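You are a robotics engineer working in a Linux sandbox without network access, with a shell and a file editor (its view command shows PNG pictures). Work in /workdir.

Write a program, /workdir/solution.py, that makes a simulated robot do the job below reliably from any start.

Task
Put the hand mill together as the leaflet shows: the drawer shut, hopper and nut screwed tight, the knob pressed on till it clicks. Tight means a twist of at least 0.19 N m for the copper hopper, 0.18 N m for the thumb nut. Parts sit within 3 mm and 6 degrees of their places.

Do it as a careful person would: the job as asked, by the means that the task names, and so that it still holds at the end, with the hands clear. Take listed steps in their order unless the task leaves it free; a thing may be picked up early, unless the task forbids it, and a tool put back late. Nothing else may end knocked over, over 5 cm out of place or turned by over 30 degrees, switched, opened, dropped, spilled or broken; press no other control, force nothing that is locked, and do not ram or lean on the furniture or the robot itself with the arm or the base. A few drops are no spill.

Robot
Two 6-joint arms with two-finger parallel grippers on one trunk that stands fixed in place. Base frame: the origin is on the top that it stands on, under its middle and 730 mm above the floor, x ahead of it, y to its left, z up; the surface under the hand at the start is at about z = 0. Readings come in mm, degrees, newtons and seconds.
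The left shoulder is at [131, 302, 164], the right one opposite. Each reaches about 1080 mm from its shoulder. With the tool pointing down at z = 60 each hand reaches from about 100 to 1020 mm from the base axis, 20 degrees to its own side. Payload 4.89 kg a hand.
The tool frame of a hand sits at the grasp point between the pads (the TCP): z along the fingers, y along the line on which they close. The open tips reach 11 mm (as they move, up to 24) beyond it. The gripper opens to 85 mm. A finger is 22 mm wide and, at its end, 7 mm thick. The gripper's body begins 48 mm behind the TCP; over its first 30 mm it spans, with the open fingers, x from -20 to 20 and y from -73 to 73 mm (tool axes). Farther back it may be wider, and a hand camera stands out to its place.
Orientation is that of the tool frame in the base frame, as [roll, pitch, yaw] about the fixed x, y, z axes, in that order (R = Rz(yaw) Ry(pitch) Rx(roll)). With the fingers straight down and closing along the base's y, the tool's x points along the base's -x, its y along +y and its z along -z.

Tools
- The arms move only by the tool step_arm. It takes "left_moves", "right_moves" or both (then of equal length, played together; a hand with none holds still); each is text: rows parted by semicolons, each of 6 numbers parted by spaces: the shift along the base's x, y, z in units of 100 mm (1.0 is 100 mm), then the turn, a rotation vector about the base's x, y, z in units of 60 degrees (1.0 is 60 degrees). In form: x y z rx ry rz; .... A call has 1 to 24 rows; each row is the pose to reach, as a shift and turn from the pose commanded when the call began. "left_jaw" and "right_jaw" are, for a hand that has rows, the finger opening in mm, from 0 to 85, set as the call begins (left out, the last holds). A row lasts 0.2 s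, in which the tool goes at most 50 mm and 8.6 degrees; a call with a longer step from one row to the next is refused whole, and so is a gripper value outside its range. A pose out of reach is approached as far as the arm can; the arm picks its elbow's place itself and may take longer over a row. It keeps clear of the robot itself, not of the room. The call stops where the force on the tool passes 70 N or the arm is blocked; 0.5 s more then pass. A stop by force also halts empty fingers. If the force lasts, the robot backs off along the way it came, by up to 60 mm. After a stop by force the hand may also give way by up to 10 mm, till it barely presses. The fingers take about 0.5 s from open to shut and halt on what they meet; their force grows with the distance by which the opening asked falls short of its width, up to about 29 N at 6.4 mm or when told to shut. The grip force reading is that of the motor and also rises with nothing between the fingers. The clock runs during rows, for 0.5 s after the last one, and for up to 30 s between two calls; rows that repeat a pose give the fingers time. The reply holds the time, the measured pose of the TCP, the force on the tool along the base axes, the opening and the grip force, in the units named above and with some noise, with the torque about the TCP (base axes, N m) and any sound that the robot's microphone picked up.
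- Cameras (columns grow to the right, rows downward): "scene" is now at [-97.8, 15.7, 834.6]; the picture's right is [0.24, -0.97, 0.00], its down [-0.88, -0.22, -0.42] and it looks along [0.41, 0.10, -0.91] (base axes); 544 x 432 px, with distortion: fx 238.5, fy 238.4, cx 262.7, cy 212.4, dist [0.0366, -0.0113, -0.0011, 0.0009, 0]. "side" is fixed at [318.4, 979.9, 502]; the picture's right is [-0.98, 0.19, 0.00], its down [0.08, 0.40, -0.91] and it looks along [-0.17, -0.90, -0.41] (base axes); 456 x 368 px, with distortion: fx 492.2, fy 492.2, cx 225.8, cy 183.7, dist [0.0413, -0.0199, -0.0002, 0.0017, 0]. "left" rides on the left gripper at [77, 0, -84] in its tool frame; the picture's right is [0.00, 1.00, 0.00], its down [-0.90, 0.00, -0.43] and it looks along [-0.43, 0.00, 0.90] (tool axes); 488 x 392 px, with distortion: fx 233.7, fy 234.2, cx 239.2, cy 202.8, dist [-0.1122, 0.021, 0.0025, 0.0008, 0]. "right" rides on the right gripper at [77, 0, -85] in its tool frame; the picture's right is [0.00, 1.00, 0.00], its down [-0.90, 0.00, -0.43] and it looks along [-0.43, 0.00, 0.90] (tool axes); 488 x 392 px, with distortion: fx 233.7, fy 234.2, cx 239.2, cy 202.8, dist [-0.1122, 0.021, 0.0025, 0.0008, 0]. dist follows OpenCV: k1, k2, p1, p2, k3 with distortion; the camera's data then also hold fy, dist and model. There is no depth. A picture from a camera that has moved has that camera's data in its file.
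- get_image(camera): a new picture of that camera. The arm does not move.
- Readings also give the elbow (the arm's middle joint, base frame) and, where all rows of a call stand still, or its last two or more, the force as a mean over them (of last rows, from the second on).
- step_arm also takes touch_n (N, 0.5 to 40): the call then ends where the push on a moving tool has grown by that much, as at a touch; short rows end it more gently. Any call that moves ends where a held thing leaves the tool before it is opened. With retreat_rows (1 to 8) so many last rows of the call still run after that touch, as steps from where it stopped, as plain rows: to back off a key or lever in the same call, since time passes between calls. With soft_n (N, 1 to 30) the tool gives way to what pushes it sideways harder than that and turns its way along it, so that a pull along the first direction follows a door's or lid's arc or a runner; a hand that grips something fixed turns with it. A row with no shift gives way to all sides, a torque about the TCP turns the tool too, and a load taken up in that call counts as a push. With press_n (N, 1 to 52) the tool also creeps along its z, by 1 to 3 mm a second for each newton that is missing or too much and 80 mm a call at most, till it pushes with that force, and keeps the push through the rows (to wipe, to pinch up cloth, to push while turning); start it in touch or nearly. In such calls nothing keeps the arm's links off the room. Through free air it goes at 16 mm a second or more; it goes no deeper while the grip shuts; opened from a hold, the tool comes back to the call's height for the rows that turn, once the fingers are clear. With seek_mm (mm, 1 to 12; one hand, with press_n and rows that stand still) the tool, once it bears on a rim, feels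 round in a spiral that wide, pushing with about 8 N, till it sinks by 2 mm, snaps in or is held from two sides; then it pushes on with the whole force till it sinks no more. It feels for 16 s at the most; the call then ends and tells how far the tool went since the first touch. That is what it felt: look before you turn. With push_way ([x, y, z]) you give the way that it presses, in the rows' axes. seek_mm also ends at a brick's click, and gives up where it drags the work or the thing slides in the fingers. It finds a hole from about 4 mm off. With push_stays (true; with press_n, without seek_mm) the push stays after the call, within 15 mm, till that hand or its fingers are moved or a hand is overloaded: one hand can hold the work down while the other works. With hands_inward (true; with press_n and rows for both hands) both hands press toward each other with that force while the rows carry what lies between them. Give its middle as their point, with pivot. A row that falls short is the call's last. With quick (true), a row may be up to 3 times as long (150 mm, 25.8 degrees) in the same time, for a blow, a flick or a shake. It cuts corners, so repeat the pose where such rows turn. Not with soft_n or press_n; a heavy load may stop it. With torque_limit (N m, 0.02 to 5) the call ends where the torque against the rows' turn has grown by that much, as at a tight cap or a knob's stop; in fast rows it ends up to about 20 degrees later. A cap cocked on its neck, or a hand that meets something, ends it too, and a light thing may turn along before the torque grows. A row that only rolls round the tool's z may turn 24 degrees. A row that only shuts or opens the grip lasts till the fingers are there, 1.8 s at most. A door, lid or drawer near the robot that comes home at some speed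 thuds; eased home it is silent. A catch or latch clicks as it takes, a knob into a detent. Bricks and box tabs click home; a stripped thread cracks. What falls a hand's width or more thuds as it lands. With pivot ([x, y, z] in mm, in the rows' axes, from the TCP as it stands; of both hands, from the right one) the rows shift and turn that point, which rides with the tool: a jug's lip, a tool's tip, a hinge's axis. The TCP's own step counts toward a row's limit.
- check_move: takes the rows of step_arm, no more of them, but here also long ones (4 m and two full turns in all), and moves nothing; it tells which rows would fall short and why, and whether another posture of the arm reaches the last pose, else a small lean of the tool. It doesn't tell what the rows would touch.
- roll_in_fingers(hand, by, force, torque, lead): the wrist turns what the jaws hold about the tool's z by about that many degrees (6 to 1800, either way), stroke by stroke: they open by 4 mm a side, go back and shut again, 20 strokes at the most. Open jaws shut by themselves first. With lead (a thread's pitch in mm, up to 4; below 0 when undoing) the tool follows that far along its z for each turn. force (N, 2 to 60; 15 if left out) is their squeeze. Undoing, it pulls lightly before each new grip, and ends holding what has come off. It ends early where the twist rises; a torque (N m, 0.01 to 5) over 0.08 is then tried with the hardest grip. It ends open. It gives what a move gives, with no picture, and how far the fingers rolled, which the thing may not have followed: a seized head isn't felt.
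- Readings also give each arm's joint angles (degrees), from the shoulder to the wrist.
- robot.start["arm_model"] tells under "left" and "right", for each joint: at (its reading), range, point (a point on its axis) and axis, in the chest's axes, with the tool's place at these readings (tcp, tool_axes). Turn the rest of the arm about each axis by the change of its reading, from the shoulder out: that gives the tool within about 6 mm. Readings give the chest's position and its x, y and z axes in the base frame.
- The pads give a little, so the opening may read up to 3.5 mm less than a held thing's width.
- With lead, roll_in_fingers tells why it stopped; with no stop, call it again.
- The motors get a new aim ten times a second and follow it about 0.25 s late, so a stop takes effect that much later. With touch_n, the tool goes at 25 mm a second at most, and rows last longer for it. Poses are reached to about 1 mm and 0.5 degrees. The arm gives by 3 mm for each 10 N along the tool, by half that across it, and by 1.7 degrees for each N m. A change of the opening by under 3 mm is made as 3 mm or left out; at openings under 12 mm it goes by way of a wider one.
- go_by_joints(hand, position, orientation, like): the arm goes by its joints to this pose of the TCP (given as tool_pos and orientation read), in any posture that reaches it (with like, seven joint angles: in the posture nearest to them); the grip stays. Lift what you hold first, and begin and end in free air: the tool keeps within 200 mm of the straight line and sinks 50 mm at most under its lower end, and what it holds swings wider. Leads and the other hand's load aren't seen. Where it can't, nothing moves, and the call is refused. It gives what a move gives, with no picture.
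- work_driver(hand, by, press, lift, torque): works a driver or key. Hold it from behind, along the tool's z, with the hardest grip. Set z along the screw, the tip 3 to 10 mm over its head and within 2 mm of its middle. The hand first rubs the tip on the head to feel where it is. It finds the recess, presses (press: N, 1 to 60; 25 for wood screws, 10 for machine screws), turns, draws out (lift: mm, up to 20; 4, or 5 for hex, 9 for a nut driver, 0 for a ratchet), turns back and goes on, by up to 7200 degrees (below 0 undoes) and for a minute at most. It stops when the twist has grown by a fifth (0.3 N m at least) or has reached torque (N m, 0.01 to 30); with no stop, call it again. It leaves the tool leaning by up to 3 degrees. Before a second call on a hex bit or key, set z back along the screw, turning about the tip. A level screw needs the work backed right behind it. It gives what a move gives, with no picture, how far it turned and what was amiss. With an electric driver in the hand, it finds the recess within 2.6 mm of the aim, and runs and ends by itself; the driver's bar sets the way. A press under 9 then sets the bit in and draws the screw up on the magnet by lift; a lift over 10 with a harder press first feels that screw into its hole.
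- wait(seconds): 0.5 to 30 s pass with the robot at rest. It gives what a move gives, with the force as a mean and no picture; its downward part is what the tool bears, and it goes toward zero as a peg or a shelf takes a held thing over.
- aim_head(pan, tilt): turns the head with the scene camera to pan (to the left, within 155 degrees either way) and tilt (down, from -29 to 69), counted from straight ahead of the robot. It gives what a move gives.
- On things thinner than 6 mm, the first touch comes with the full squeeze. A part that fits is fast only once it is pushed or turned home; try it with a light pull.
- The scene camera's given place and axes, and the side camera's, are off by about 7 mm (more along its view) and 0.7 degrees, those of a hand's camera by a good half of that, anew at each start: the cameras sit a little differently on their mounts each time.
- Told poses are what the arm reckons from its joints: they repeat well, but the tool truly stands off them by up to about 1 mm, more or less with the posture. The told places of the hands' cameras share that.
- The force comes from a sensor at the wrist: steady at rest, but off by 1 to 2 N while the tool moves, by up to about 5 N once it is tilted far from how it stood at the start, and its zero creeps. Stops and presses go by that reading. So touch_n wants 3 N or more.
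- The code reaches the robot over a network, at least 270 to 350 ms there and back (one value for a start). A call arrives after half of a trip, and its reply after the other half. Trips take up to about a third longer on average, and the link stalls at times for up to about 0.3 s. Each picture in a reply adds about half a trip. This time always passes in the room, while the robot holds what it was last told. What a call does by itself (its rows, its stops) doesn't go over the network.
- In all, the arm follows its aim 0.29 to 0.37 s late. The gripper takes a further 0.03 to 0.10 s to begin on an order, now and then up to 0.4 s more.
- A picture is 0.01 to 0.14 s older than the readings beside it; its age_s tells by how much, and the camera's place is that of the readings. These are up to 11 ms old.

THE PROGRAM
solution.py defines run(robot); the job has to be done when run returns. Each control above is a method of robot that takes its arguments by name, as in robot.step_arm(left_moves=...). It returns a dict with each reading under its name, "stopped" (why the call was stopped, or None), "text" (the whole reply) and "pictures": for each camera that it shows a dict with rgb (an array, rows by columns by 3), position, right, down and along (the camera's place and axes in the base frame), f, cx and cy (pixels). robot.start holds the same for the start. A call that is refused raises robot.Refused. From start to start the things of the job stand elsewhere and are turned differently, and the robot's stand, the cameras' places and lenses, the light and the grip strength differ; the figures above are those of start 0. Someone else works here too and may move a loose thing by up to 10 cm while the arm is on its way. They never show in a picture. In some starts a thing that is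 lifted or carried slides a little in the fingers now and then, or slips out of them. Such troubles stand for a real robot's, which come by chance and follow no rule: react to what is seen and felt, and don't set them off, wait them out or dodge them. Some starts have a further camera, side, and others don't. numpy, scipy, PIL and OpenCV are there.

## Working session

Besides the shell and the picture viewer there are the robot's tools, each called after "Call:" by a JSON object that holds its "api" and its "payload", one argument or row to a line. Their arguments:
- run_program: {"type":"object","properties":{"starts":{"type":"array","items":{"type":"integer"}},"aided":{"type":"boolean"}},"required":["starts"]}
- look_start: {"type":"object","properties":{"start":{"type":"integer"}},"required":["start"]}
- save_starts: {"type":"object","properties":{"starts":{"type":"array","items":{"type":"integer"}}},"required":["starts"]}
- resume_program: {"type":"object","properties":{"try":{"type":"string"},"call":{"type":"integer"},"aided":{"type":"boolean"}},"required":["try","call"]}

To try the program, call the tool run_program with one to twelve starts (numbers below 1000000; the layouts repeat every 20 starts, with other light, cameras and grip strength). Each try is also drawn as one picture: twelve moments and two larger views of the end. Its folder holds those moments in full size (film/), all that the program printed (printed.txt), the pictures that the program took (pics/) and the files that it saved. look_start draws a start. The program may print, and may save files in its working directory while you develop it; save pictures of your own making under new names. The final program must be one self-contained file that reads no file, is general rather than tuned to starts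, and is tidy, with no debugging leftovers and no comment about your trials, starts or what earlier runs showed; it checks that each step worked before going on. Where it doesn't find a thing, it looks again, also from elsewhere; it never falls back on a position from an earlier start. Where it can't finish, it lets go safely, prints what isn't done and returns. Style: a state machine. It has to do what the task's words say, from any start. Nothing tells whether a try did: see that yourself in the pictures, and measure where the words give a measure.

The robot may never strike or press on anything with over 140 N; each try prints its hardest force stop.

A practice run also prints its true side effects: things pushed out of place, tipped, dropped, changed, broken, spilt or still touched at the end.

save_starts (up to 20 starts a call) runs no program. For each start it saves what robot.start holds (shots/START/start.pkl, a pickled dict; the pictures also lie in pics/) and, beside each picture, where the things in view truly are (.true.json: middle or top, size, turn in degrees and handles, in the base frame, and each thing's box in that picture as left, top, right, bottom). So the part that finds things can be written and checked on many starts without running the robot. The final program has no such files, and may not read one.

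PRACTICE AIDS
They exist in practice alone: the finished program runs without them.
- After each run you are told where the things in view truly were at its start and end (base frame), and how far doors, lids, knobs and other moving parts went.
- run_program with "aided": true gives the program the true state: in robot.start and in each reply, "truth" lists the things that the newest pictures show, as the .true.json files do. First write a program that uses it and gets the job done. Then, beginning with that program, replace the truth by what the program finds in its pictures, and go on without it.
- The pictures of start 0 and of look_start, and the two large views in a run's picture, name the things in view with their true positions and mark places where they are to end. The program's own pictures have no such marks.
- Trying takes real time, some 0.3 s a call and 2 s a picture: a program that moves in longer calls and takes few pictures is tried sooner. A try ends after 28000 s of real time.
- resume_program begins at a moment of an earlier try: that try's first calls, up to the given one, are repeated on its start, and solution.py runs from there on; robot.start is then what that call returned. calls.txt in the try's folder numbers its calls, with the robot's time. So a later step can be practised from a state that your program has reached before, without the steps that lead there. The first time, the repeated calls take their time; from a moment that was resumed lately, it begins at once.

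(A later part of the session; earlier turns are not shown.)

```bash
cd /workdir; md5sum solution.py /tmp/sol_v1.py dev/sol_v1.py.txt; ls; wc -l src/*; ls runs | tail -5
```

```text
8e29ae0d78d714b1ece32d7200f701b6  solution.py
8e29ae0d78d714b1ece32d7200f701b6  /tmp/sol_v1.py
8e29ae0d78d714b1ece32d7200f701b6  dev/sol_v1.py.txt
dev
go
pics
runs
shots
solution.py
src
start0
tt.py
   106 src/10_geometry.py
   210 src/20_shapes.py
    99 src/25_parts.py
   161 src/30_robot.py
   252 src/40_vision.py
   277 src/45_search.py
   280 src/50_motion.py
   338 src/55_bench.py
   434 src/60_grasps.py
   339 src/70_hands.py
   253 src/80_job.py
  2749 total
055_start114
055_start116
055_start118
056_start106
057_start106
```

```bash
cd /workdir; cat src/80_job.py
```

```text
# ======================================================================================
# The job, as a state machine. Each state does one step, checks it and names the next state.
# ======================================================================================

class State(enum.Enum):
    SURVEY = 'find everything'
    CHOOSE = 'choose the next step'
    FIND = 'find the {}'
    TAKE = 'take the {}'
    NUDGE = 'nudge the {} into reach'
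    SET = 'set the {} down'
    CHECK = 'put the {} in'
    SHUT = 'shut the {}'
    SCREW = 'screw the {} tight'
    TIGHTEN = 'screw the {} tight on the held crank'
    AIM = 'turn the {} to its place'
    PRESS = 'press the {} on till it clicks'
    INSPECT = 'look the mill over'
    RECOVER = 'get clear after a hitch'
    LEAVE = 'take the hands away'
    END = 'end'


class Job:
    TORQUES = {'hopper': 0.26, 'nut': 0.25}   # N m, well over what counts as tight
    AFTER = {'drawer': [(State.SHUT, 'drawer')], 'hopper': [(State.SCREW, 'hopper')],
             'nut': [(State.TIGHTEN, 'nut'), (State.AIM, 'crank')], 'knob': [(State.PRESS, 'knob')]}
    SLACK = {'drawer': 12, 'crank': 6.5}      # how far from where it was let go a part may be seen, if not 3 mm
    PATIENCE = 24                             # tries for one step

    def __init__(self, robot):
        self.rig = Rig(robot)
        self.bench = Bench(self.rig)
        self.planner = Planner(self.bench)
        self.hands = Hands(self.bench, self.planner)
        self.steps = [(State.SURVEY, None)] + [step for name in PARTS for step in self.steps_of(name)]
        self.steps.append((State.INSPECT, None))
        self.tries = self.hitches = 0   # in the present step
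        self.taking = None
        self.sounds = 0   # how many sounds had been heard when the present part was set down

    def steps_of(self, name):
        return [(State.CHECK, name)] + self.AFTER.get(name, [])

    @property
    def part(self):
        return PARTS.get(self.steps[0][1])

    def run(self, state=State.CHOOSE):
        while state is not State.END:
            try:
                state = getattr(self, state.name.lower())()
            except (Hitch, LookupError, ValueError, cv2.error) as hitch:
                print(f'Hitch: {hitch}' if isinstance(hitch, Hitch) else f'Hitch in the reckoning: {hitch!r}')
                self.hitches += 1
                self.planner.vary()
                state = {State.RECOVER: State.CHOOSE, State.LEAVE: State.END}.get(state, State.RECOVER)
        for state, name in self.steps:
            print('Not done: ' + state.value.format(name))

    def done(self):
        state, name = self.steps.pop(0)
        print('Done: ' + state.value.format(name))
        if name in Bench.FIRM and self.steps[0][1] != name:   # what comes on top is planned on the seat itself
            self.bench.note(PARTS[name], self.bench.seat(PARTS[name]), seated=True)
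        self.tries = self.hitches = self.planner.whim = self.rig.leeway = 0
        return State.CHOOSE

    # ---- States ----

    def choose(self):
        self.tries += 1
        if not self.steps or self.tries > self.PATIENCE:
            return State.LEAVE
        if any(arm.load for arm in self.rig.arms):
            return State.RECOVER
        if self.part is None or self.part.name in self.bench.seated:
            return self.steps[0][0]
        return State.TAKE if all(name in self.rig.things for name in PARTS) else State.FIND

    def survey(self):
        self.bench.survey()
        return self.done()

    def find(self):
        """Parts that were last near the mill are looked for in it first."""
        bench, lost = self.bench, [part for part in PARTS.values() if part.name not in self.rig.things]
        for part in lost:
            due = part is self.part or (State.CHECK, part.name) not in self.steps
            if due and norm(self.rig.last_seen[part] - place_of(bench.seat(part))) < 130 and self.see_in_mill(part):
                return State.CHOOSE
        bench.find(lost)
        return State.CHOOSE

    def take(self):
        bench = self.bench
        self.taking = self.planner.next_move(self.part, self.favourite_spin())
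        if self.taking is None:
            self.rig.leeway = min(self.rig.leeway + 4, 16)
            if self.part.name not in bench.seated and bench.study(self.part) and self.rig.leeway > 4:
                return State.NUDGE
            raise Hitch(f'no hand can take the {self.part.name}')
        arm, part = self.taking.arm, self.taking.load.part
        T = bench.pose(part.name)
        plain = T[2, 2] > 0.99 and not part.blind and bench.ground.bears_flat(part, T)
        if not plain and part.name not in bench.seated and (part, arm) not in bench.studied:
            bench.study(part, arm)
            return State.CHOOSE
        if self.hands.take(self.taking):
            return State.SET
        self.planner.vary()
        return State.CHOOSE

    def nudge(self):
        self.hands.nudge(self.part)
        return State.FIND

    def set(self):
        self.sounds = len(self.rig.heard)
        if self.taking.aside:
            self.hands.set_aside(self.taking.arm, self.taking.aside)
            self.rig.leeway = 0
            return State.CHOOSE
        self.hands.set_in(self.taking.arm, self.favourite_spin())
        return State.CHECK

    def check(self):
        part = self.part
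        if self.sits_within(part, norm(part.entry[0]) + self.SLACK.get(part.name, 3)):
            return self.done() if self.steps[0][0] is State.CHECK else State.CHOOSE
        if part.name not in self.bench.seated:
            raise Hitch(f'the {part.name} is not in the mill')
        print(f'The {part.name} sits {self.bench.off_seat(part)[0]:.0f} mm off its seat and is set in anew.')
        self.tries += 1
        return State.TAKE if self.tries < self.PATIENCE else State.LEAVE

    def shut(self):
        self.hands.push_drawer(force=min(4 + 4 * self.tries, 30))
        return self.done() if self.sits_home(self.part) else State.CHOOSE

    def screw(self):
        return self.after_screwing(self.hands.screw(self.part, 16, 2, self.TORQUES['hopper']))

    def tighten(self):
        if not self.planner.holding(self.bench.crank_turn()):
            direction = self.planner.direction_to_hold()
            if direction is None:
                raise Hitch('no hand can hold the crank')
            self.hands.turn_crank(direction)
            return State.CHOOSE
        return self.after_screwing(self.hands.tighten_nut(self.TORQUES['nut']))

    def aim(self):
        if not self.see_in_mill(self.part):
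            raise Hitch('the crank is not in the mill')
        if abs(self.bench.crank_turn()) < 1.5:
            return self.done()
        self.hands.turn_crank(0)
        return State.CHOOSE

    def press(self):
        clicked = self.hands.clicked(self.sounds) or self.hands.press_knob()
        return self.done() if self.sits_home(self.part) and clicked else State.CHOOSE

    def inspect(self):
        """Look at the mill from all sides; steps whose result has not held are done again."""
        bench, again = self.bench, []
        arm = self.rig.nearer_first(bench.middle('stand'))[0]
        front = bearing(bench.pose('stand')[:3, 1])
        sides = [(front + yaw, -25) for yaw in (0, 90, 200)]
        views = bench.look_around(bench.middle('stand') + 50 * Z, 260, sides=sides)
        bench.refit_mill(arm, views)
        for name in ('drawer', 'hopper', 'lid', 'crank', 'nut', 'knob', 'brush'):
            if not bench.sight_in_mill(PARTS[name], views) or bench.off_seat(PARTS[name])[0] > 3:
                print(f'The {name} does not sit as it should.')
                again += self.steps_of(name) if name in ('drawer', 'knob', 'brush') else []
        if abs(bench.crank_turn()) > 3.5:
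            again.append((State.AIM, 'crank'))
        self.steps[1:1] = again
        return self.done()

    def recover(self):
        """Put down what is held, bring both hands into free air, and doubt where the things at hand are."""
        bench, taking, self.taking = self.bench, self.taking, None
        for arm in self.rig.arms:
            self.hands.withdraw(arm)
            if arm.load:
                self.hands.set_aside(arm, self.planner.any_goals(arm))
        for part in PARTS.values():
            if part.name not in bench.seated and (self.hitches % 4 == 0 or taking and part is taking.load.part):
                bench.doubt(part)
        for part in [PARTS['crank']] * (self.part is PARTS['knob']) + [self.part]:
            if part and part.name in bench.seated:
                self.see_in_mill(part)
        return State.CHOOSE

    def leave(self):
        for arm in self.rig.arms:
            if arm.load:
                self.hands.feel(arm, shift(0, 0, -arm.pose[2, 3]) @ arm.pose, -Z)
                self.hands.let_go(arm)
            self.hands.withdraw(arm)
        for arm in self.rig.arms:
            self.rig.travel(arm, arm.home)
        return State.END

    # ---- Helpers ----

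    def after_screwing(self, tight):
        """A part whose thread has not caught is set on anew."""
        part = self.part
        if self.sits_home(part) and tight:
            return self.done()
        loose = part.name in self.bench.seated and self.bench.off_seat(part)[0] > norm(part.entry[0]) - 1.5
        return State.TAKE if loose else State.CHOOSE

    def favourite_spin(self):
        """The crank is set on such that it can be held while the nut is screwed."""
        return self.planner.direction_to_hold() if self.part.name == 'crank' else None

    def see_in_mill(self, part, as_expected=lambda: True):
        """Note how a part sits in the mill, or forget it if it is not there; returns whether it is.

        A look from where the hand is will do if it shows what is expected; else there are looks from round about.
        """
        bench = self.bench
        place = carry(bench.pose(part.name) if part.name in bench.seated else bench.seat(part), part.model.middle)
        arm = min(self.rig.arms, key=lambda arm: norm(place_of(arm.pose) - place))
        if norm(place_of(arm.pose) - place) < 220:
            views = [arm.look()]
            if bench.refit_mill(arm, views) and bench.sight_in_mill(part, views) and as_expected():
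                return True
        for _ in range(2):
            views = bench.look_around(place, 210, [arm, self.rig.other(arm)], bench.LOW_SIDES)
            if views and bench.refit_mill(arm, views) and bench.sight_in_mill(part, views):
                return True
        bench.forget(part)
        return False

    def sits_within(self, part, limit):
        """Whether a part is seen to sit straight in the mill, at most this far from its seat."""
        def sits():
            off, tilt = self.bench.off_seat(part)
            return off < limit and tilt < (12 if part.name in ('crank', 'knob') else 6)

        return self.see_in_mill(part, sits) and sits()

    def sits_home(self, part):
        return self.sits_within(part, 2.2)


def run(robot):
    Job(robot).run()
```

```bash
cd /workdir; cat src/55_bench.py
```

```text
# ======================================================================================
# The bench: what is known of the table and the mill, and the looks that keep it true.
# ======================================================================================

def pointing(place, yaw=0.0, lean=0.0):
    """A tool pose with the fingers down, turned by `yaw`, then leant so that the camera's side rises."""
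    return shift(place) @ turn(Z * yaw) @ turn(Y * (180 + lean))


def viewpoint(target, yaw, lean, away):
    """The tool pose at which the camera sees a target from this far, well clear of the fingers."""
    T = pointing((0, 0, 0), yaw, lean)
    return shift(target - carry(T @ CAMERA @ turn(X * 14), Z * away)) @ T


def block(xs, ys, zs, at=None):
    """A space that the arms keep out of while it is not known what stands there."""
    return Model(Box(BACKDROP, xs, ys, zs, at))


class Bench:
    # Where the left hand looks from; the right one mirrors it.
    # Overviews: x, y, z, yaw. Sweeps: x and y from the board's middle, yaw, lean. The others: yaw, lean.
    OVERVIEWS = ((330, 260, 420, 0), (360, 170, 480, 25), (300, 330, 470, -30))
    SWEEPS = ((50, 330, 0, 0), (-60, 330, 90, 0), (-190, 100, -30, 10), (-100, 290, -150, 5))
    ROUND_VIEWS = ((-150, 0), (-80, -30), (0, -25), (80, 0), (-60, 30))
    SIDES, LOW_SIDES = ((-110, -15), (0, -20), (110, -15)), ((-100, 25), (0, -20), (100, 25))
    FIRM = ('spindle', 'ring', 'hopper', 'lid', 'collar')   # parts that mark the mill's axis once they are in
    # How stiffly the mill holds a part, along and about the part's axes, where it is not just free to rise.
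    PLAY = {'drawer': (3, 0.01, 100, 100, 100, 3), 'crank': (30, 30, 0.3, 10, 0.5, 0.01),
            'knob': (3, 3, 0.1, 3, 3, 100), 'brush': (10, 10, 0.1, 0.3, 0.3, 100)}

    def __init__(self, rig):
        self.rig = rig
        self.seated = []      # names of the parts that are in the mill
        self.proof = {}       # per loose part, the views that show it as it lies
        self.studied = set()  # (part, arm) where that arm has seen it from close by
        self.ground = None

    # ---- What is known ----

    def pose(self, name):
        return self.rig.things[name][1]

    def middle(self, name):
        return carry(self.pose(name), self.rig.things[name][0].middle)

    def others(self, *names):
        """All known things but the named ones, and the parts in the hands."""
        held = [(arm.load.part.model, arm.pose @ arm.load.hold) for arm in self.rig.arms if arm.load]
        return held + [placed for name, placed in self.rig.things.items()
                       if name not in names and not name.startswith('unseen')]

    def note(self, part, T, views=(), seated=False):
        self.forget(part)
        self.rig.things.pop(f'unseen {part.name}', None)
        self.rig.things[part.name], self.proof[part] = (part.model, T), list(views)
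        self.seated += [part.name] * seated

    def forget(self, part):
        if part.name in self.rig.things:
            self.rig.last_seen[part] = self.middle(part.name)
            del self.rig.things[part.name]
        self.seated = [name for name in self.seated if name != part.name]
        self.studied -= {(part, arm) for arm in self.rig.arms}

    def doubt(self, part):
        """Have a part looked for anew. Till it is found, the arms keep clear of where it was."""
        if part.name in self.rig.things:
            self.rig.things[f'unseen {part.name}'] = self.rig.things[part.name]
            self.forget(part)

    def crank_turn(self):
        """Which way the crank points, in the stand's frame."""
        return bearing((inverse(self.pose('stand')) @ self.pose('crank'))[:3, 0])

    def seat(self, part, spin=0.0):
        """Where a part belongs. The knob's seat goes round with the crank."""
        around = self.crank_turn() if part.name == 'knob' and 'crank' in self.seated else 0.0
        return self.pose('stand') @ turn(Z * around) @ shift(part.seat) @ turn(Z * spin)

    def entry(self, part, spin=0.0):
        """A part's poses on its way out of the mill."""
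        return [shift(self.pose('stand')[:3, :3] @ offset) @ self.seat(part, spin) for offset in part.entry]

    def off_seat(self, part):
        """By how much a part in the mill misses its seat, in mm and in degrees of tilt."""
        T, seat = self.pose(part.name), self.seat(part)
        return norm(place_of(T) - place_of(seat)), angle_between(T[:3, 2], Z)

    def map_ground(self):
        middle = place_of(self.pose('board'))[:2]
        supports = [self.rig.things[name] for name in ('board', 'stand', *self.seated)]
        supports += [(LEAFLET, T) for model, T in self.rig.things.values() if model is EASEL]
        self.ground = Ground(middle - (360, 600), middle + (300, 600), supports)

    # ---- Looking ----

    def look_at(self, arm, target, yaw, lean, away):
        """A list with one view of the target, from as near to the wanted side as the arm gets; else empty."""
        self.rig.employ(arm)
        changes = itertools.product((0, 30, 60), (0, -20, 20, -40, 40), (0, -10, 10, 25))
        for farther, turned, leant in sorted(changes, key=lambda c: c[0] / 30 + abs(c[1]) / 20 + abs(c[2]) / 10):
            T = viewpoint(target, yaw + turned, lean + leant, away + farther)
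            posture = arm.linkage.posture(T)
            if posture is not None and self.rig.arm_room(arm, posture)[0] > 0 and self.rig.gets_to(arm, T):
                return [arm.look()]
        return []

    def look_around(self, target, away, arms=None, sides=SIDES):
        """Views of a target from several sides, by the first arm that gets more than one."""
        views, turned = [], self.rig.chance.uniform(-20, 20)
        for arm in arms or self.rig.nearer_first(target):
            for yaw, lean in sides:
                views += self.look_at(arm, target, yaw + turned, lean, away)
            if len(views) > 1:
                break
        return views

    def look_over(self, arm, scatter=0.0):
        """Views of the arm's half of the table."""
        views, mirror = [], -arm.side
        for x, y, yaw, lean in self.SWEEPS + self.rig.chance.normal(size=(4, 4)) * scatter * (1, 1, 1, 0.2):
            views += self.look_at(arm, carry(self.pose('board'), (x, y * mirror, -BOARD_TOP)), yaw * mirror, lean, 330)
        return views

    def scan_board(self, model, yaws, place, reach, views, blockers=()):
        """The best sighting of a big thing that stands on the board near a place."""
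        board = Ground(place[:2] - 300, place[:2] + 300, [self.rig.things['board']])
        return scan_upright(model, yaws, place, reach, views, board, blockers)

    # ---- The first survey ----

    def survey(self):
        """Find board, stand, leaflets and parts, and calibrate both hand cameras on the way."""
        things, views = self.rig.things, []
        things['unseen parts'] = block((215, 900), (-900, 900), (0, 130)), np.eye(4)
        things['unseen back'] = block((480, 900), (-900, 900), (0, 270)), np.eye(4)
        self.find_board_and_stand()
        for arm in self.rig.arms:
            views += self.look_over(arm)
            for yaw, lean in self.ROUND_VIEWS:
                views += self.look_at(arm, self.middle('stand'), -yaw * arm.side, lean, 245)
            self.calibrate(arm, [view for view in views if view.mount is arm.mount])
        things['board'] = BOARD, fit(BOARD, self.pose('board'), views, (8, 5, 3, 2), UPRIGHT, self.others('board'))
        self.find_leaflets(views)
        self.find(list(PARTS.values()), views)
        del things['unseen parts']

    def find_board_and_stand(self):
        rig, views = self.rig, []
        for x, y, z, yaw in rig.chance.permutation(self.OVERVIEWS) if 'stand' in rig.things else self.OVERVIEWS:
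            for arm in rig.arms:
                rig.travel(arm, pointing((x, -y * arm.side, z), -yaw * arm.side))
            views += [arm.look() for arm in rig.arms]
            board = scan_upright(BOARD, range(-12, 13, 3), 300 * X, 260, views, Ground((0, 0), (9, 9), []))
            ground = Ground((-120, -600), (700, 600), [(BOARD, board.pose)])
            stand = scan_upright(STAND, range(0, 360, 10), place_of(board.pose), 130, views, ground)
            if min(board.score, stand.score) > 0.15:
                break
        else:
            raise Hitch('the board with the stand is not to be seen')
        rig.things.update(board=(BOARD, board.pose), stand=(STAND, stand.pose))
        rig.things['unseen back'] = block((0, 150), (-540, 540), (0, 305), shift(160, 0, 0) @ turn(30 * Y)), board.pose
        x, y, _ = place_of(board.pose)
        rig.bounds[:, 1], rig.bounds[1, 0] = (y - 640, y + 690), x + 365

    def calibrate(self, arm, views):
        """Find how the hand's camera sits on its mount, from views of the stand from all sides and of the fingers."""
        stand = self.pose('stand')
        views = [view for view in views if len(Trace(view, STAND, stand).points) > 60]
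        yaws = bearing(stand[:3, 0]) + np.arange(0, 360, 90)   # from afar, its sides are easily taken for each other
        stand = self.scan_board(STAND, yaws, carry(stand, STAND.middle), 45, views).pose
        stand = fit(STAND, stand, views, (12, 10, 8, 6, 4, 3), UPRIGHT, mount=arm.mount)
        stand = best_of(judged(STAND, stand @ turn(Z * spin), views) for spin in range(0, 360, 90)).pose
        stand = fit(STAND, stand, views, (6, 4, 3, 2, 2), UPRIGHT, mount=arm.mount, marks=PAD_SIDES)
        if len(views) < 3 or judged(STAND, stand, views).score < 0.35:
            arm.mount[:] = np.eye(4)
            raise Hitch(f'the {arm.name} camera could not be calibrated')
        self.rig.things['stand'] = STAND, stand

    def find_leaflets(self, views):
        """Once both are found, they take the place of the space kept free for them."""
        ledge, found = Ground((0, 0), (9, 9), [(block((-9, 99), (-9, 99), (0, LEAFLET.low[2])), np.eye(4))]), {}
        for side in (-1, 1):
            place = carry(self.pose('board'), (250, 240 * side, 0))
            chosen = best_views(views, place + (-50, 0, 60), 150, [], 5)
            leaflet = scan_upright(LEAFLET, range(-9, 10, 3), place, 90, chosen, ledge)
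            if leaflet.score > 0.2:
                found[f'leaflet {side}'] = EASEL, leaflet.pose
        self.rig.things.update(found)
        if len(found) == 2:
            del self.rig.things['unseen back']

    # ---- Loose parts ----

    def find(self, parts, views=()):
        """Look for parts in the given views, round where they were last, then all over the table, and again."""
        def batches():
            yield views
            for part in [part for part in parts if part in self.rig.last_seen and len(parts) < 3]:
                yield self.look_around(self.rig.last_seen[part] * (1, 1, 0) + 20 * Z, 310)
            for scatter in (0, 40, 60):
                for arm in self.rig.arms:
                    yield self.look_over(arm, scatter) + self.look_around(self.middle('stand'), 300, [arm])

        self.map_ground()
        search = Search(self.ground, self.others())
        for batch in filter(None, batches()):
            search.add_views(batch)
            for part, sighting in search.find([part for part in parts if part.name not in self.rig.things]).items():
                if sighting.score > search.LIKELY:
                    self.note(part, sighting.pose, sighting.views)
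                    doubtful = sighting.score <= search.SURE or sighting.pose[2, 2] < 0.9 or part in self.rig.last_seen
                    if doubtful and self.study(part, search=search):
                        search.add_things([self.rig.things[part.name]])
            if all(part.name in self.rig.things for part in parts):
                return
        raise Hitch('not to be seen: ' + ', '.join(part.name for part in parts if part.name not in self.rig.things))

    def study(self, part, arm=None, search=None):
        """Look at a loose part from close by and from several sides; returns whether it is there."""
        place = self.middle(part.name)
        views = self.look_around(place, 195, arm and [arm])
        close = Search(self.ground, self.others(part.name))
        close.add_views(views)
        refitted = fit(part.model, self.pose(part.name), views, (8, 5, 3, 2, 2), None, close.known)
        sighting = best_of([close.at(part, place, ways_to_lie(part)), close.settled(part, refitted, views)])
        if search:
            search.add_views(views)
        if views and sighting.score < 0.3:
            self.forget(part)
            return False
        if views:
            self.note(part, sighting.pose, views)
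        for name, (model, T) in self.rig.things.items():
            if model is EASEL:   # a leaflet that the part seems to cut into stands farther back than was thought
                overlap = -distance(*self.rig.things[part.name], model, T, reach=0)
                self.rig.things[name] = model, T @ shift(1.2 * overlap, 0, 0)
        self.studied |= {(part, other) for other in self.rig.arms
                         if other is arm or any(view.mount is other.mount for view in views)}
        return True

    def refit(self, part, view):
        """Correct a part's pose by a new view; returns whether it still lies about where it did."""
        T, blockers = self.pose(part.name), self.others(part.name)
        views = [view] + [old for old in self.proof[part] if old.mount is view.mount]
        stiffness = UPRIGHT if self.ground.bears_flat(part, T) else np.eye(6) * 0.3
        T = fit(part.model, T, views, (8, 5, 3, 2, 2), stiffness, blockers)
        in_sight = len(Trace(view, part.model, T, blockers).points) > 15
        if in_sight and judged(part.model, T, [view], blockers).score < 0.2:
            self.forget(part)
            return False
        self.rig.things[part.name] = part.model, T
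        return True

    def refit_load(self, arm, view):
        """Correct the held part's pose in the hand: it may have slid down between the pads, and a long one swung."""
        load, arm.load = arm.load, None
        hand, model, blockers = arm.pose, load.part.model, self.others()
        arm.load = load
        T, pads, y = hand @ load.hold, carry(hand, (0, 0, fingertip(arm.gap) - 6)), hand[:3, 1]
        axes = frame(pads, y * y[2] - Z, np.cross(Z, y))   # its z is the way down between the pads

        def sighting(start, reaches, play):
            stiffness = stiffness_in(axes, play, axes[:3, :3].T @ (pads - carry(start, model.middle)))
            return judged(model, fit(model, start, [view], reaches, stiffness, blockers), [view], blockers)

        slid = [sighting(shift(axes[:3, 2] * by) @ T, (3, 2, 2), (20, 200, 2, 100, 20, 100)) for by in (2, 4, 6, 8)]
        if model.radius > 35:
            slides = np.array([(x, 0, z) for x in range(-6, 7, 3) for z in range(0, 25, 3)]) @ axes[:3, :3].T
            choices = [(turn_about(pads, y * swing) @ T, slides) for swing in range(-30, 31, 10)]
            loose = (0.5, 200, 0.1, 100, 0.05, 100)
            slid += [sighting(T, (16, 12, 8, 5, 3, 2, 2), loose)]
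            slid += [sighting(start, (6, 4, 2, 2), loose) for start in likeliest(model, choices, [view], blockers, 3)]
        for found in slid:   # the greater the change, the more plainly the picture has to show it
            moved, turned = apart(found.pose, T, model.middle)
            found.score = (found.score - 0.07 - 0.007 * moved - 0.005 * turned) * (found.score > 0.45)
        load.hold = inverse(hand) @ best_of([sighting(T, (5, 3, 2, 2), (20, 200, 40, 100, 2, 100))] + slid).pose

    # ---- The mill ----

    def mill(self):
        """The stand with the parts that mark its axis, as one model, and everything else."""
        names, stand = ['stand'] + [name for name in self.seated if name in self.FIRM], self.pose('stand')
        model = joined(*((self.rig.things[name][0], inverse(stand) @ self.pose(name)) for name in names))
        return model, self.others(*names)

    def move_mill(self, stand):
        change = stand @ inverse(self.pose('stand'))
        for name in ['stand'] + self.seated:
            self.rig.things[name] = self.rig.things[name][0], change @ self.pose(name)

    def refit_mill(self, arm, views):
        """Correct the mill's pose. If it is not where it was, look for it; returns whether the views held."""
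        model, blockers = self.mill()
        fitted = fit(model, self.pose('stand'), views, (7, 4, 3, 2, 2), UPRIGHT, blockers)
        found = judged(model, fitted, views, blockers)
        if found.score > 0.25:
            self.move_mill(found.pose)
            return True
        place, yaw = self.middle('stand'), round(bearing(self.pose('stand')[:3, 0]))
        views = self.look_around(place, 360, [arm])
        blockers = self.others('stand', *self.seated)
        found = self.scan_board(model, range(yaw - 60, yaw + 61, 10), place, 130, views, blockers)
        if found.score < 0.25:
            raise Hitch('the mill is not to be seen')
        self.move_mill(found.pose)
        self.map_ground()
        return False

    def sight_in_mill(self, part, views):
        """Look for a part on its way into its seat. If it is there, note how it sits and return True.

        How far in it is, is taken as it was felt unless the views clearly show otherwise.
        """
        model, seat, blockers = part.model, self.seat(part), self.others(part.name)
        way, free = seat[:3, :3] @ unit(part.entry[1]), np.array(self.PLAY.get(part.name, (30, 30, 0.1, 3, 3, 100)))
        held = np.r_[np.maximum(free[:3], 30 * abs(unit(part.entry[1]))), free[3:]]
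        shifts, turns = np.arange(-2.0, norm(part.entry[1]) + 4, 2)[:, None] * way, [np.eye(4)]
        if part.name == 'crank':
            turns = [turn(Z * spin) @ turn(Y * droop) for spin in range(0, 360, 4) for droop in (0, 7)]
            shifts, free = (0 * shifts[:1], held) if 'nut' in self.seated else (shifts, free)

        def sighting(T, play):
            T = fit(model, T, views, (5, 3, 2, 2), stiffness_in(T, play, -model.middle), blockers)
            return judged(model, T, views, blockers)

        choices = [(seat @ R, shifts) for R in turns]
        found = best_of(sighting(T, free) for T in likeliest(model, choices, views, blockers))
        if part.name in self.seated:
            T = self.pose(part.name).copy()
            T[:3, 3] = place_of(seat) + way * max((place_of(T) - place_of(seat)) @ way, 0)
            felt, found = sighting(T, held), best_of([found, sighting(T, free)])
            found = found if found.score > max(felt.score + 0.08, 0.25) else felt
        if found.score > 0.2:
            self.note(part, found.pose, views, seated=True)
        return found.score > 0.2
```

```bash
cd /workdir; cat src/70_hands.py
```

```text
# ======================================================================================
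# Handling: taking, setting in, pushing, screwing and pressing.
# ======================================================================================

class Hands:
    ARRIVED = 3.0   # a part that stops short by less is in
    HOPS = [0 * Z] + [0.8 * heading(a) for a in range(0, 360, 90)] + [1.5 * heading(a) for a in range(45, 405, 60)]

    def __init__(self, bench, planner):
        self.bench, self.rig, self.planner = bench, bench.rig, planner

    # ---- Small moves ----

    def go(self, arm, T, jaw=None):
        self.rig.employ(arm)
        self.rig.travel(arm, T, jaw)

    def enter(self, arm, T):
        """Go straight to a pose among things, stopping at any touch."""
        stop = arm.line(T, pace=6, touch_n=6) or arm.settle(T)
        if stop:
            raise Hitch(f'the {arm.name} hand met something: {stop}')

    def feel(self, arm, T, way, beyond=2.0, force=4):
        """Go slowly along a way to a pose and a little beyond; returns how far short of it the hand stopped."""
        arm.line(shift(way * beyond) @ T, pace=1.5, touch_n=force)
        return float((place_of(T) - place_of(arm.pose)) @ way)

    def withdraw(self, arm):
        """Bring a hand from among things into free air, and straight up if no better way is known."""
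        if self.rig.arm_room(arm, arm.posture)[0] < -2:
            clear = self.planner.way_out(arm, arm.pose, arm.gap, arm.load)
            if clear is None:
                arm.line(shift(0, 0, 70) @ arm.pose @ shift(0, 0, -30 * (not arm.load)), pace=6, touch_n=15)
            else:
                arm.line(clear, pace=12)

    def let_go(self, arm, seated=False):
        load, arm.load = arm.load, None
        self.bench.note(load.part, arm.pose @ load.hold, seated=seated)
        self.planner.near = {load.part.name}
        arm.stay(2, jaw=load.width + Planner.RELEASE)
        self.withdraw(arm)

    # ---- Taking and setting down ----

    def take(self, taking):
        """Grip and lift a part; returns False, with the hand still clear, if the plan proves not to hold."""
        arm, load, bench = taking.arm, taking.load, self.bench
        part, T = load.part, taking.pose
        self.go(arm, taking.clear, taking.opening)
        before = bench.pose(part.name)
        if part.name not in bench.seated and not bench.refit(part, arm.look()):
            return False
        change = without_spin(part, bench.pose(part.name), before) @ inverse(before)
        moved, turned = apart(change @ T, T)
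        T, lifted = change @ T, change @ taking.lifted
        if moved > 4 or turned > 8 or not arm.manages(sampled([T, lifted], 25)):
            return False
        self.enter(arm, T)
        arm.stay(2, jaw=0)
        if not -4 < arm.gap - load.width < 2.5:
            arm.stay(2, jaw=taking.opening)
            raise Hitch(f'the fingers did not close on the {part.name}')
        seated, arm.load = part.name in bench.seated, load
        bench.forget(part)
        stop = arm.line(lifted, pace=10, **({'touch_n': 9} if seated else {}))
        if stop:
            arm.line(T, pace=4, touch_n=4)
            self.let_go(arm, seated)
            raise Hitch(f'the {part.name} could not be lifted: {stop}')
        return True

    def bring(self, arm, goals):
        """Carry the load over the cheapest of the goals that `goals()` gives, true to a last look; returns it."""
        bench, load = self.bench, arm.load
        for _ in range(4):
            placing = self.planner.placing(arm, load, goals())
            if placing is None:
                break
            goal, clear = placing
            self.go(arm, clear)
            before = goal.path[-1] @ inverse(load.hold)
            self.enter(arm, before)
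            view = arm.look()
            bench.refit_load(arm, view)
            if goal.spin is not None:
                if not bench.refit_mill(arm, [view]):
                    continue
                goal.path = bench.entry(load.part, goal.spin)
            moved, turned = apart(goal.path[-1] @ inverse(load.hold), before)
            if moved < 4 and turned < 5:
                return goal
            self.withdraw(arm)
        raise Hitch(f'there is no way to set the {load.part.name} down')

    def set_aside(self, arm, goals):
        """Lower the load at one of the goals till it touches, and let go of it there."""
        down, above, _ = (T @ inverse(arm.load.hold) for T in self.bring(arm, lambda: goals).path)
        if not arm.line(above, pace=4, touch_n=4):
            self.feel(arm, down, -Z, beyond=20)
        self.let_go(arm)

    def set_in(self, arm, favourite=None):
        """Bring the load into its seat, feeling for the fit, and let go of it there."""
        part = arm.load.part
        goal = self.bring(arm, lambda: self.planner.seat_goals(part, favourite))
        seat, mouth, above = (T @ inverse(arm.load.hold) for T in goal.path)
        way = unit(place_of(seat) - place_of(mouth))
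        arm.settle(above)
        try:
            self.enter(arm, mouth)
            for hop in self.HOPS:
                aim = shift(hop) @ seat
                short = (place_of(aim) - place_of(arm.pose)) @ way
                arm.settle(shift(-way * short) @ aim)
                if self.sink(arm, aim, way):
                    return self.let_go(arm, seated=True)
                arm.line(shift(-way * 4) @ arm.pose, pace=4)
            raise Hitch(f'the {part.name} does not go in')
        except Hitch:
            if arm.load:
                arm.line(mouth, pace=4) or arm.line(above, pace=8)
            raise

    def sink(self, arm, aim, way):
        """Feel the load down to its seat, coaxing it wherever it catches; returns whether it got there."""
        name, caught = arm.load.part.name, np.inf
        while (short := self.feel(arm, aim, way, beyond=0 if name == 'drawer' else 8)) > self.ARRIVED:
            if short > caught - 2 or name == 'knob':
                return False
            caught = short
            if name == 'crank' and short < 13:
                return self.twist(arm, aim)
            arm.stay(3, press_n=10, seek_mm=3, push_way=list(way))
            across = place_of(arm.pose) - place_of(aim)
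            aim = shift(across - way * (across @ way)) @ aim
        if short < -6 and name != 'drawer':
            raise Hitch(f'no seat is felt under the {name}')
        return True

    def twist(self, arm, aim):
        """Turn the crank on the spindle's square under a light push till it drops, then turn it back."""
        axis, top = place_of(aim @ arm.load.hold), arm.pose[2, 3]

        def turned(angles):
            return [turn_about(axis, Z * a) @ shift(0, 0, arm.pose[2, 3] - aim[2, 3]) @ aim for a in angles]

        for sense in sorted((1, -1), key=lambda sense: arm.strain(turned([45 * sense])[0]) or 99):
            with self.rig.supposing(crank=None):
                free = [self.planner.stroke_fits(arm, turned(np.arange(0, end, 10) * sense), 22) for end in (55, 105)]
            angle = 0
            while free[0] and abs(angle) < (100 if free[1] else 50) and top - arm.pose[2, 3] < 2.5:
                arm.follow(turned(angle + sense * np.arange(2.5, 11, 2.5)), press_n=5, push_way=[0, 0, -1])
                angle += 10 * sense
            dropped = top - arm.pose[2, 3] >= 2.5
            if dropped:
                dropped = self.feel(arm, turn_about(axis, Z * angle) @ aim, -Z) < self.ARRIVED
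            arm.line(shift(0, 0, 0.5 if dropped else 2) @ arm.pose)
            arm.follow(turned(np.linspace(angle, 0, abs(angle) // 5 + 2)))
            if dropped or free[1]:
                return dropped
        return False

    def nudge(self, part):
        """Lower closed fingers behind or onto a part that no grip reaches, and move them level from there."""
        stance = self.planner.nudging(part)
        if stance is None:
            raise Hitch(f'no hand gets to the {part.name}')
        arm, (start, down, *_), (by, drags) = stance.arm, stance.stroke, stance.choice
        self.go(arm, stance.clear, 0)
        self.enter(arm, start)
        self.bench.forget(part)
        drags |= self.feel(arm, down, -Z, beyond=0) > 1
        poses = [arm.pose] * 3 + sampled([arm.pose, shift(by) @ arm.pose], 4.1)
        arm.follow(poses, **({'press_n': 5, 'push_way': [0, 0, -1]} if drags else {'touch_n': 10}))
        self.withdraw(arm)

    # ---- Work on the mill with empty hands ----

    def begin(self, plan, gap, *parts):
        """Go to the stance that `plan()` gives and look at the mill and some parts; returns it, planned anew."""
        stance = plan(None)
        for _ in range(3):
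            if stance is None:
                break
            arm, first = stance.arm, stance.stroke[0]
            self.go(arm, stance.clear, max(gap, 60))
            view = arm.look()
            if self.bench.refit_mill(arm, [view]):
                for part in parts:
                    seen_all_round = len(self.bench.proof[part]) > 1
                    if not self.bench.sight_in_mill(part, [view]) and not seen_all_round:
                        raise Hitch(f'the {part.name} is not to be seen in the mill')
            stance = plan(stance) or plan(None)
            if stance and stance.arm is arm and max(apart(stance.stroke[0], first)) < 6:
                arm.stay(2, jaw=gap)
                return stance
        raise Hitch('no hand gets to the mill for this step')

    def push_drawer(self, force):
        """Push the drawer home by its knob with closed fingers."""
        bench, drawer = self.bench, PARTS['drawer']

        def plan(earlier):
            stand, out = bench.pose('stand'), bench.off_seat(drawer)[0]
            contact = place_of(bench.seat(drawer)) + stand[:3, :3] @ (0, drawer.model.low[1] - 11, 15)
            way = stand[:3, 1]
            strokes = [(lean / 8, [pointing(contact - way * back, bearing(way) + yaw, lean * side)
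                                   @ shift(0, 0, -fingertip(0)) for back in (out + 10, out / 2, 2)], (yaw, lean))
                       for yaw, side in ((0, 1), (180, -1)) for lean in (0, 15, 30)]
            with self.rig.supposing(drawer=None):
                return self.planner.stance(*same_as(earlier, strokes, 0))

        stance = self.begin(plan, 0, drawer)
        arm, way = stance.arm, bench.pose('stand')[:3, 1]
        self.enter(arm, stance.stroke[0])
        arm.line(shift(-way * 4) @ stance.stroke[-1], pace=4, touch_n=force)
        self.feel(arm, stance.stroke[-1], way, beyond=8, force=force)
        arm.line(shift(-way * 8) @ arm.pose, pace=8)
        bench.note(drawer, bench.seat(drawer), seated=True)
        self.withdraw(arm)

    def roll(self, arm, lead, torque):
        """Screw down what is between the fingers; returns how far it went and whether the twist rose to the torque."""
        sunk = 0.0
        for _ in range(3):
            reply = self.rig.call('roll_in_fingers', hand=arm.name, by=1000 if lead < 2 else 600, lead=lead,
                                  torque=torque)
            sunk += reply['fingers rolled'] * lead / 360
            if 'rose to the torque' in reply['text']:
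                return sunk, True
        return sunk, False

    def over(self, part, bite, arms=None):
        """A plan for fingers on both sides of a part in the mill, with their tips this far under its top."""
        def plan(earlier):
            place = place_of(self.bench.seat(part)) + Z * (self.bench.off_seat(part)[0] + part.model.high[2] - bite)
            yaws = [earlier.choice] if earlier else range(0, 360, 15)
            with self.rig.supposing(**{part.name: None}):
                return self.planner.upright_over(place, part.width + 10, yaws, [earlier.arm] if earlier else arms)
        return plan

    def screw(self, part, bite, lead, torque, arms=None):
        """Screw a part tight; returns whether the twist rose. One that jams high up is backed off again."""
        bench = self.bench
        stance = self.begin(self.over(part, bite, arms), part.width + Planner.RELEASE, part)
        arm, high = stance.arm, bench.off_seat(part)[0]
        self.enter(arm, stance.stroke[0])
        sunk, tight = self.roll(arm, lead, torque)
        if tight and high - sunk > 3.5:
            back = min(360 * sunk / lead + 180, 1800)
            self.rig.call('roll_in_fingers', hand=arm.name, by=-back, lead=-lead, force=40)
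            tight, sunk = False, 0
        bench.note(part, shift(0, 0, max(high - sunk, 0)) @ bench.seat(part), seated=True)
        arm.stay(2, jaw=part.width + Planner.RELEASE)
        self.withdraw(arm)
        return tight

    def tighten_nut(self, torque):
        """One hand forks the crank, so that the spindle can't turn, while the other screws the nut."""
        bench, planner, crank = self.bench, self.planner, PARTS['crank']

        def plan(earlier):
            stances = planner.holding(bench.crank_turn())
            return stances and stances[0]

        hold = self.begin(plan, 34, crank)
        holder = hold.arm
        self.enter(holder, hold.stroke[0])
        holder.stay(2, jaw=18)
        try:
            with holder.stationed(holder.pose):
                self.rig.things['holder'] = gripper(18), holder.pose
                return self.screw(PARTS['nut'], 14, 1, torque, [self.rig.other(holder)])
        finally:
            del self.rig.things['holder']
            self.withdraw(self.rig.other(holder))
            self.rig.travel(self.rig.other(holder), self.rig.other(holder).home)
            holder.stay(2, jaw=34)
            holder.line(hold.clear, pace=12)

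    def turn_crank(self, direction):
        """Fork the crank from above and lead it round toward a direction, by a quarter turn at most."""
        bench, planner, crank = self.bench, self.planner, PARTS['crank']

        def plan(earlier):
            now = bench.crank_turn()
            by = np.clip(wrapped(direction - now), -95, 95)
            angles = now + np.linspace(0, by + np.sign(by), int(abs(by) / 4) + 2)
            strokes = [(lean / 5, [planner.fork(angle, 48, lean, side) for angle in angles], (lean, side))
                       for lean in (0, 15) for side in (1, -1)]
            with self.rig.supposing(crank=None):
                return planner.stance(*same_as(earlier, strokes, 32))

        stance = self.begin(plan, 32, crank)
        arm, stand = stance.arm, bench.pose('stand')
        self.enter(arm, stance.stroke[0])
        arm.stay(2, jaw=16)
        stop = arm.follow(stance.stroke[1:], touch_n=12) or arm.settle(stance.stroke[-1])
        turned = wrapped(bearing(place_of(inverse(stand) @ arm.pose)) - bench.crank_turn())
        for name in ('crank', 'knob'):
            if name in bench.seated:
                bench.note(PARTS[name], turn_about(place_of(stand), Z * turned) @ bench.pose(name), seated=True)
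        arm.stay(2, jaw=32)
        self.withdraw(arm)
        if stop:
            raise Hitch(f'the crank does not turn: {stop}')

    def press_knob(self):
        """Press on the knob with closed fingers, harder and harder; returns whether it clicked."""
        bench, knob = self.bench, PARTS['knob']

        def plan(earlier):
            top = carry(bench.pose('knob'), Z * (knob.model.high[2] + 4))
            yaws = [earlier.choice] if earlier else range(0, 360, 15)
            return self.planner.upright_over(top, 0, yaws, earlier and [earlier.arm])

        stance = self.begin(plan, 0, knob)
        arm, top = stance.arm, stance.stroke[0]
        self.enter(arm, top)
        sounds = len(self.rig.heard)
        if self.feel(arm, shift(0, 0, -4) @ top, -Z, beyond=6) > -5:
            for force in (12, 20, 28, 36, 44, 52):
                if not self.clicked(sounds):
                    arm.stay(8, press_n=force)
        arm.line(shift(0, 0, 15) @ arm.pose, pace=3)
        self.withdraw(arm)
        return self.clicked(sounds)

    def clicked(self, since):
        return any('snap' in sound or 'click' in sound for sound in self.rig.heard[since:])


def same_as(earlier, strokes, gap):
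    """The arguments of a search for a stance that keeps to an earlier one's arm and choice, if there is one."""
    if earlier is None:
        return strokes, gap, None
    return [stroke for stroke in strokes if stroke[2] == earlier.choice], gap, [earlier.arm]
```

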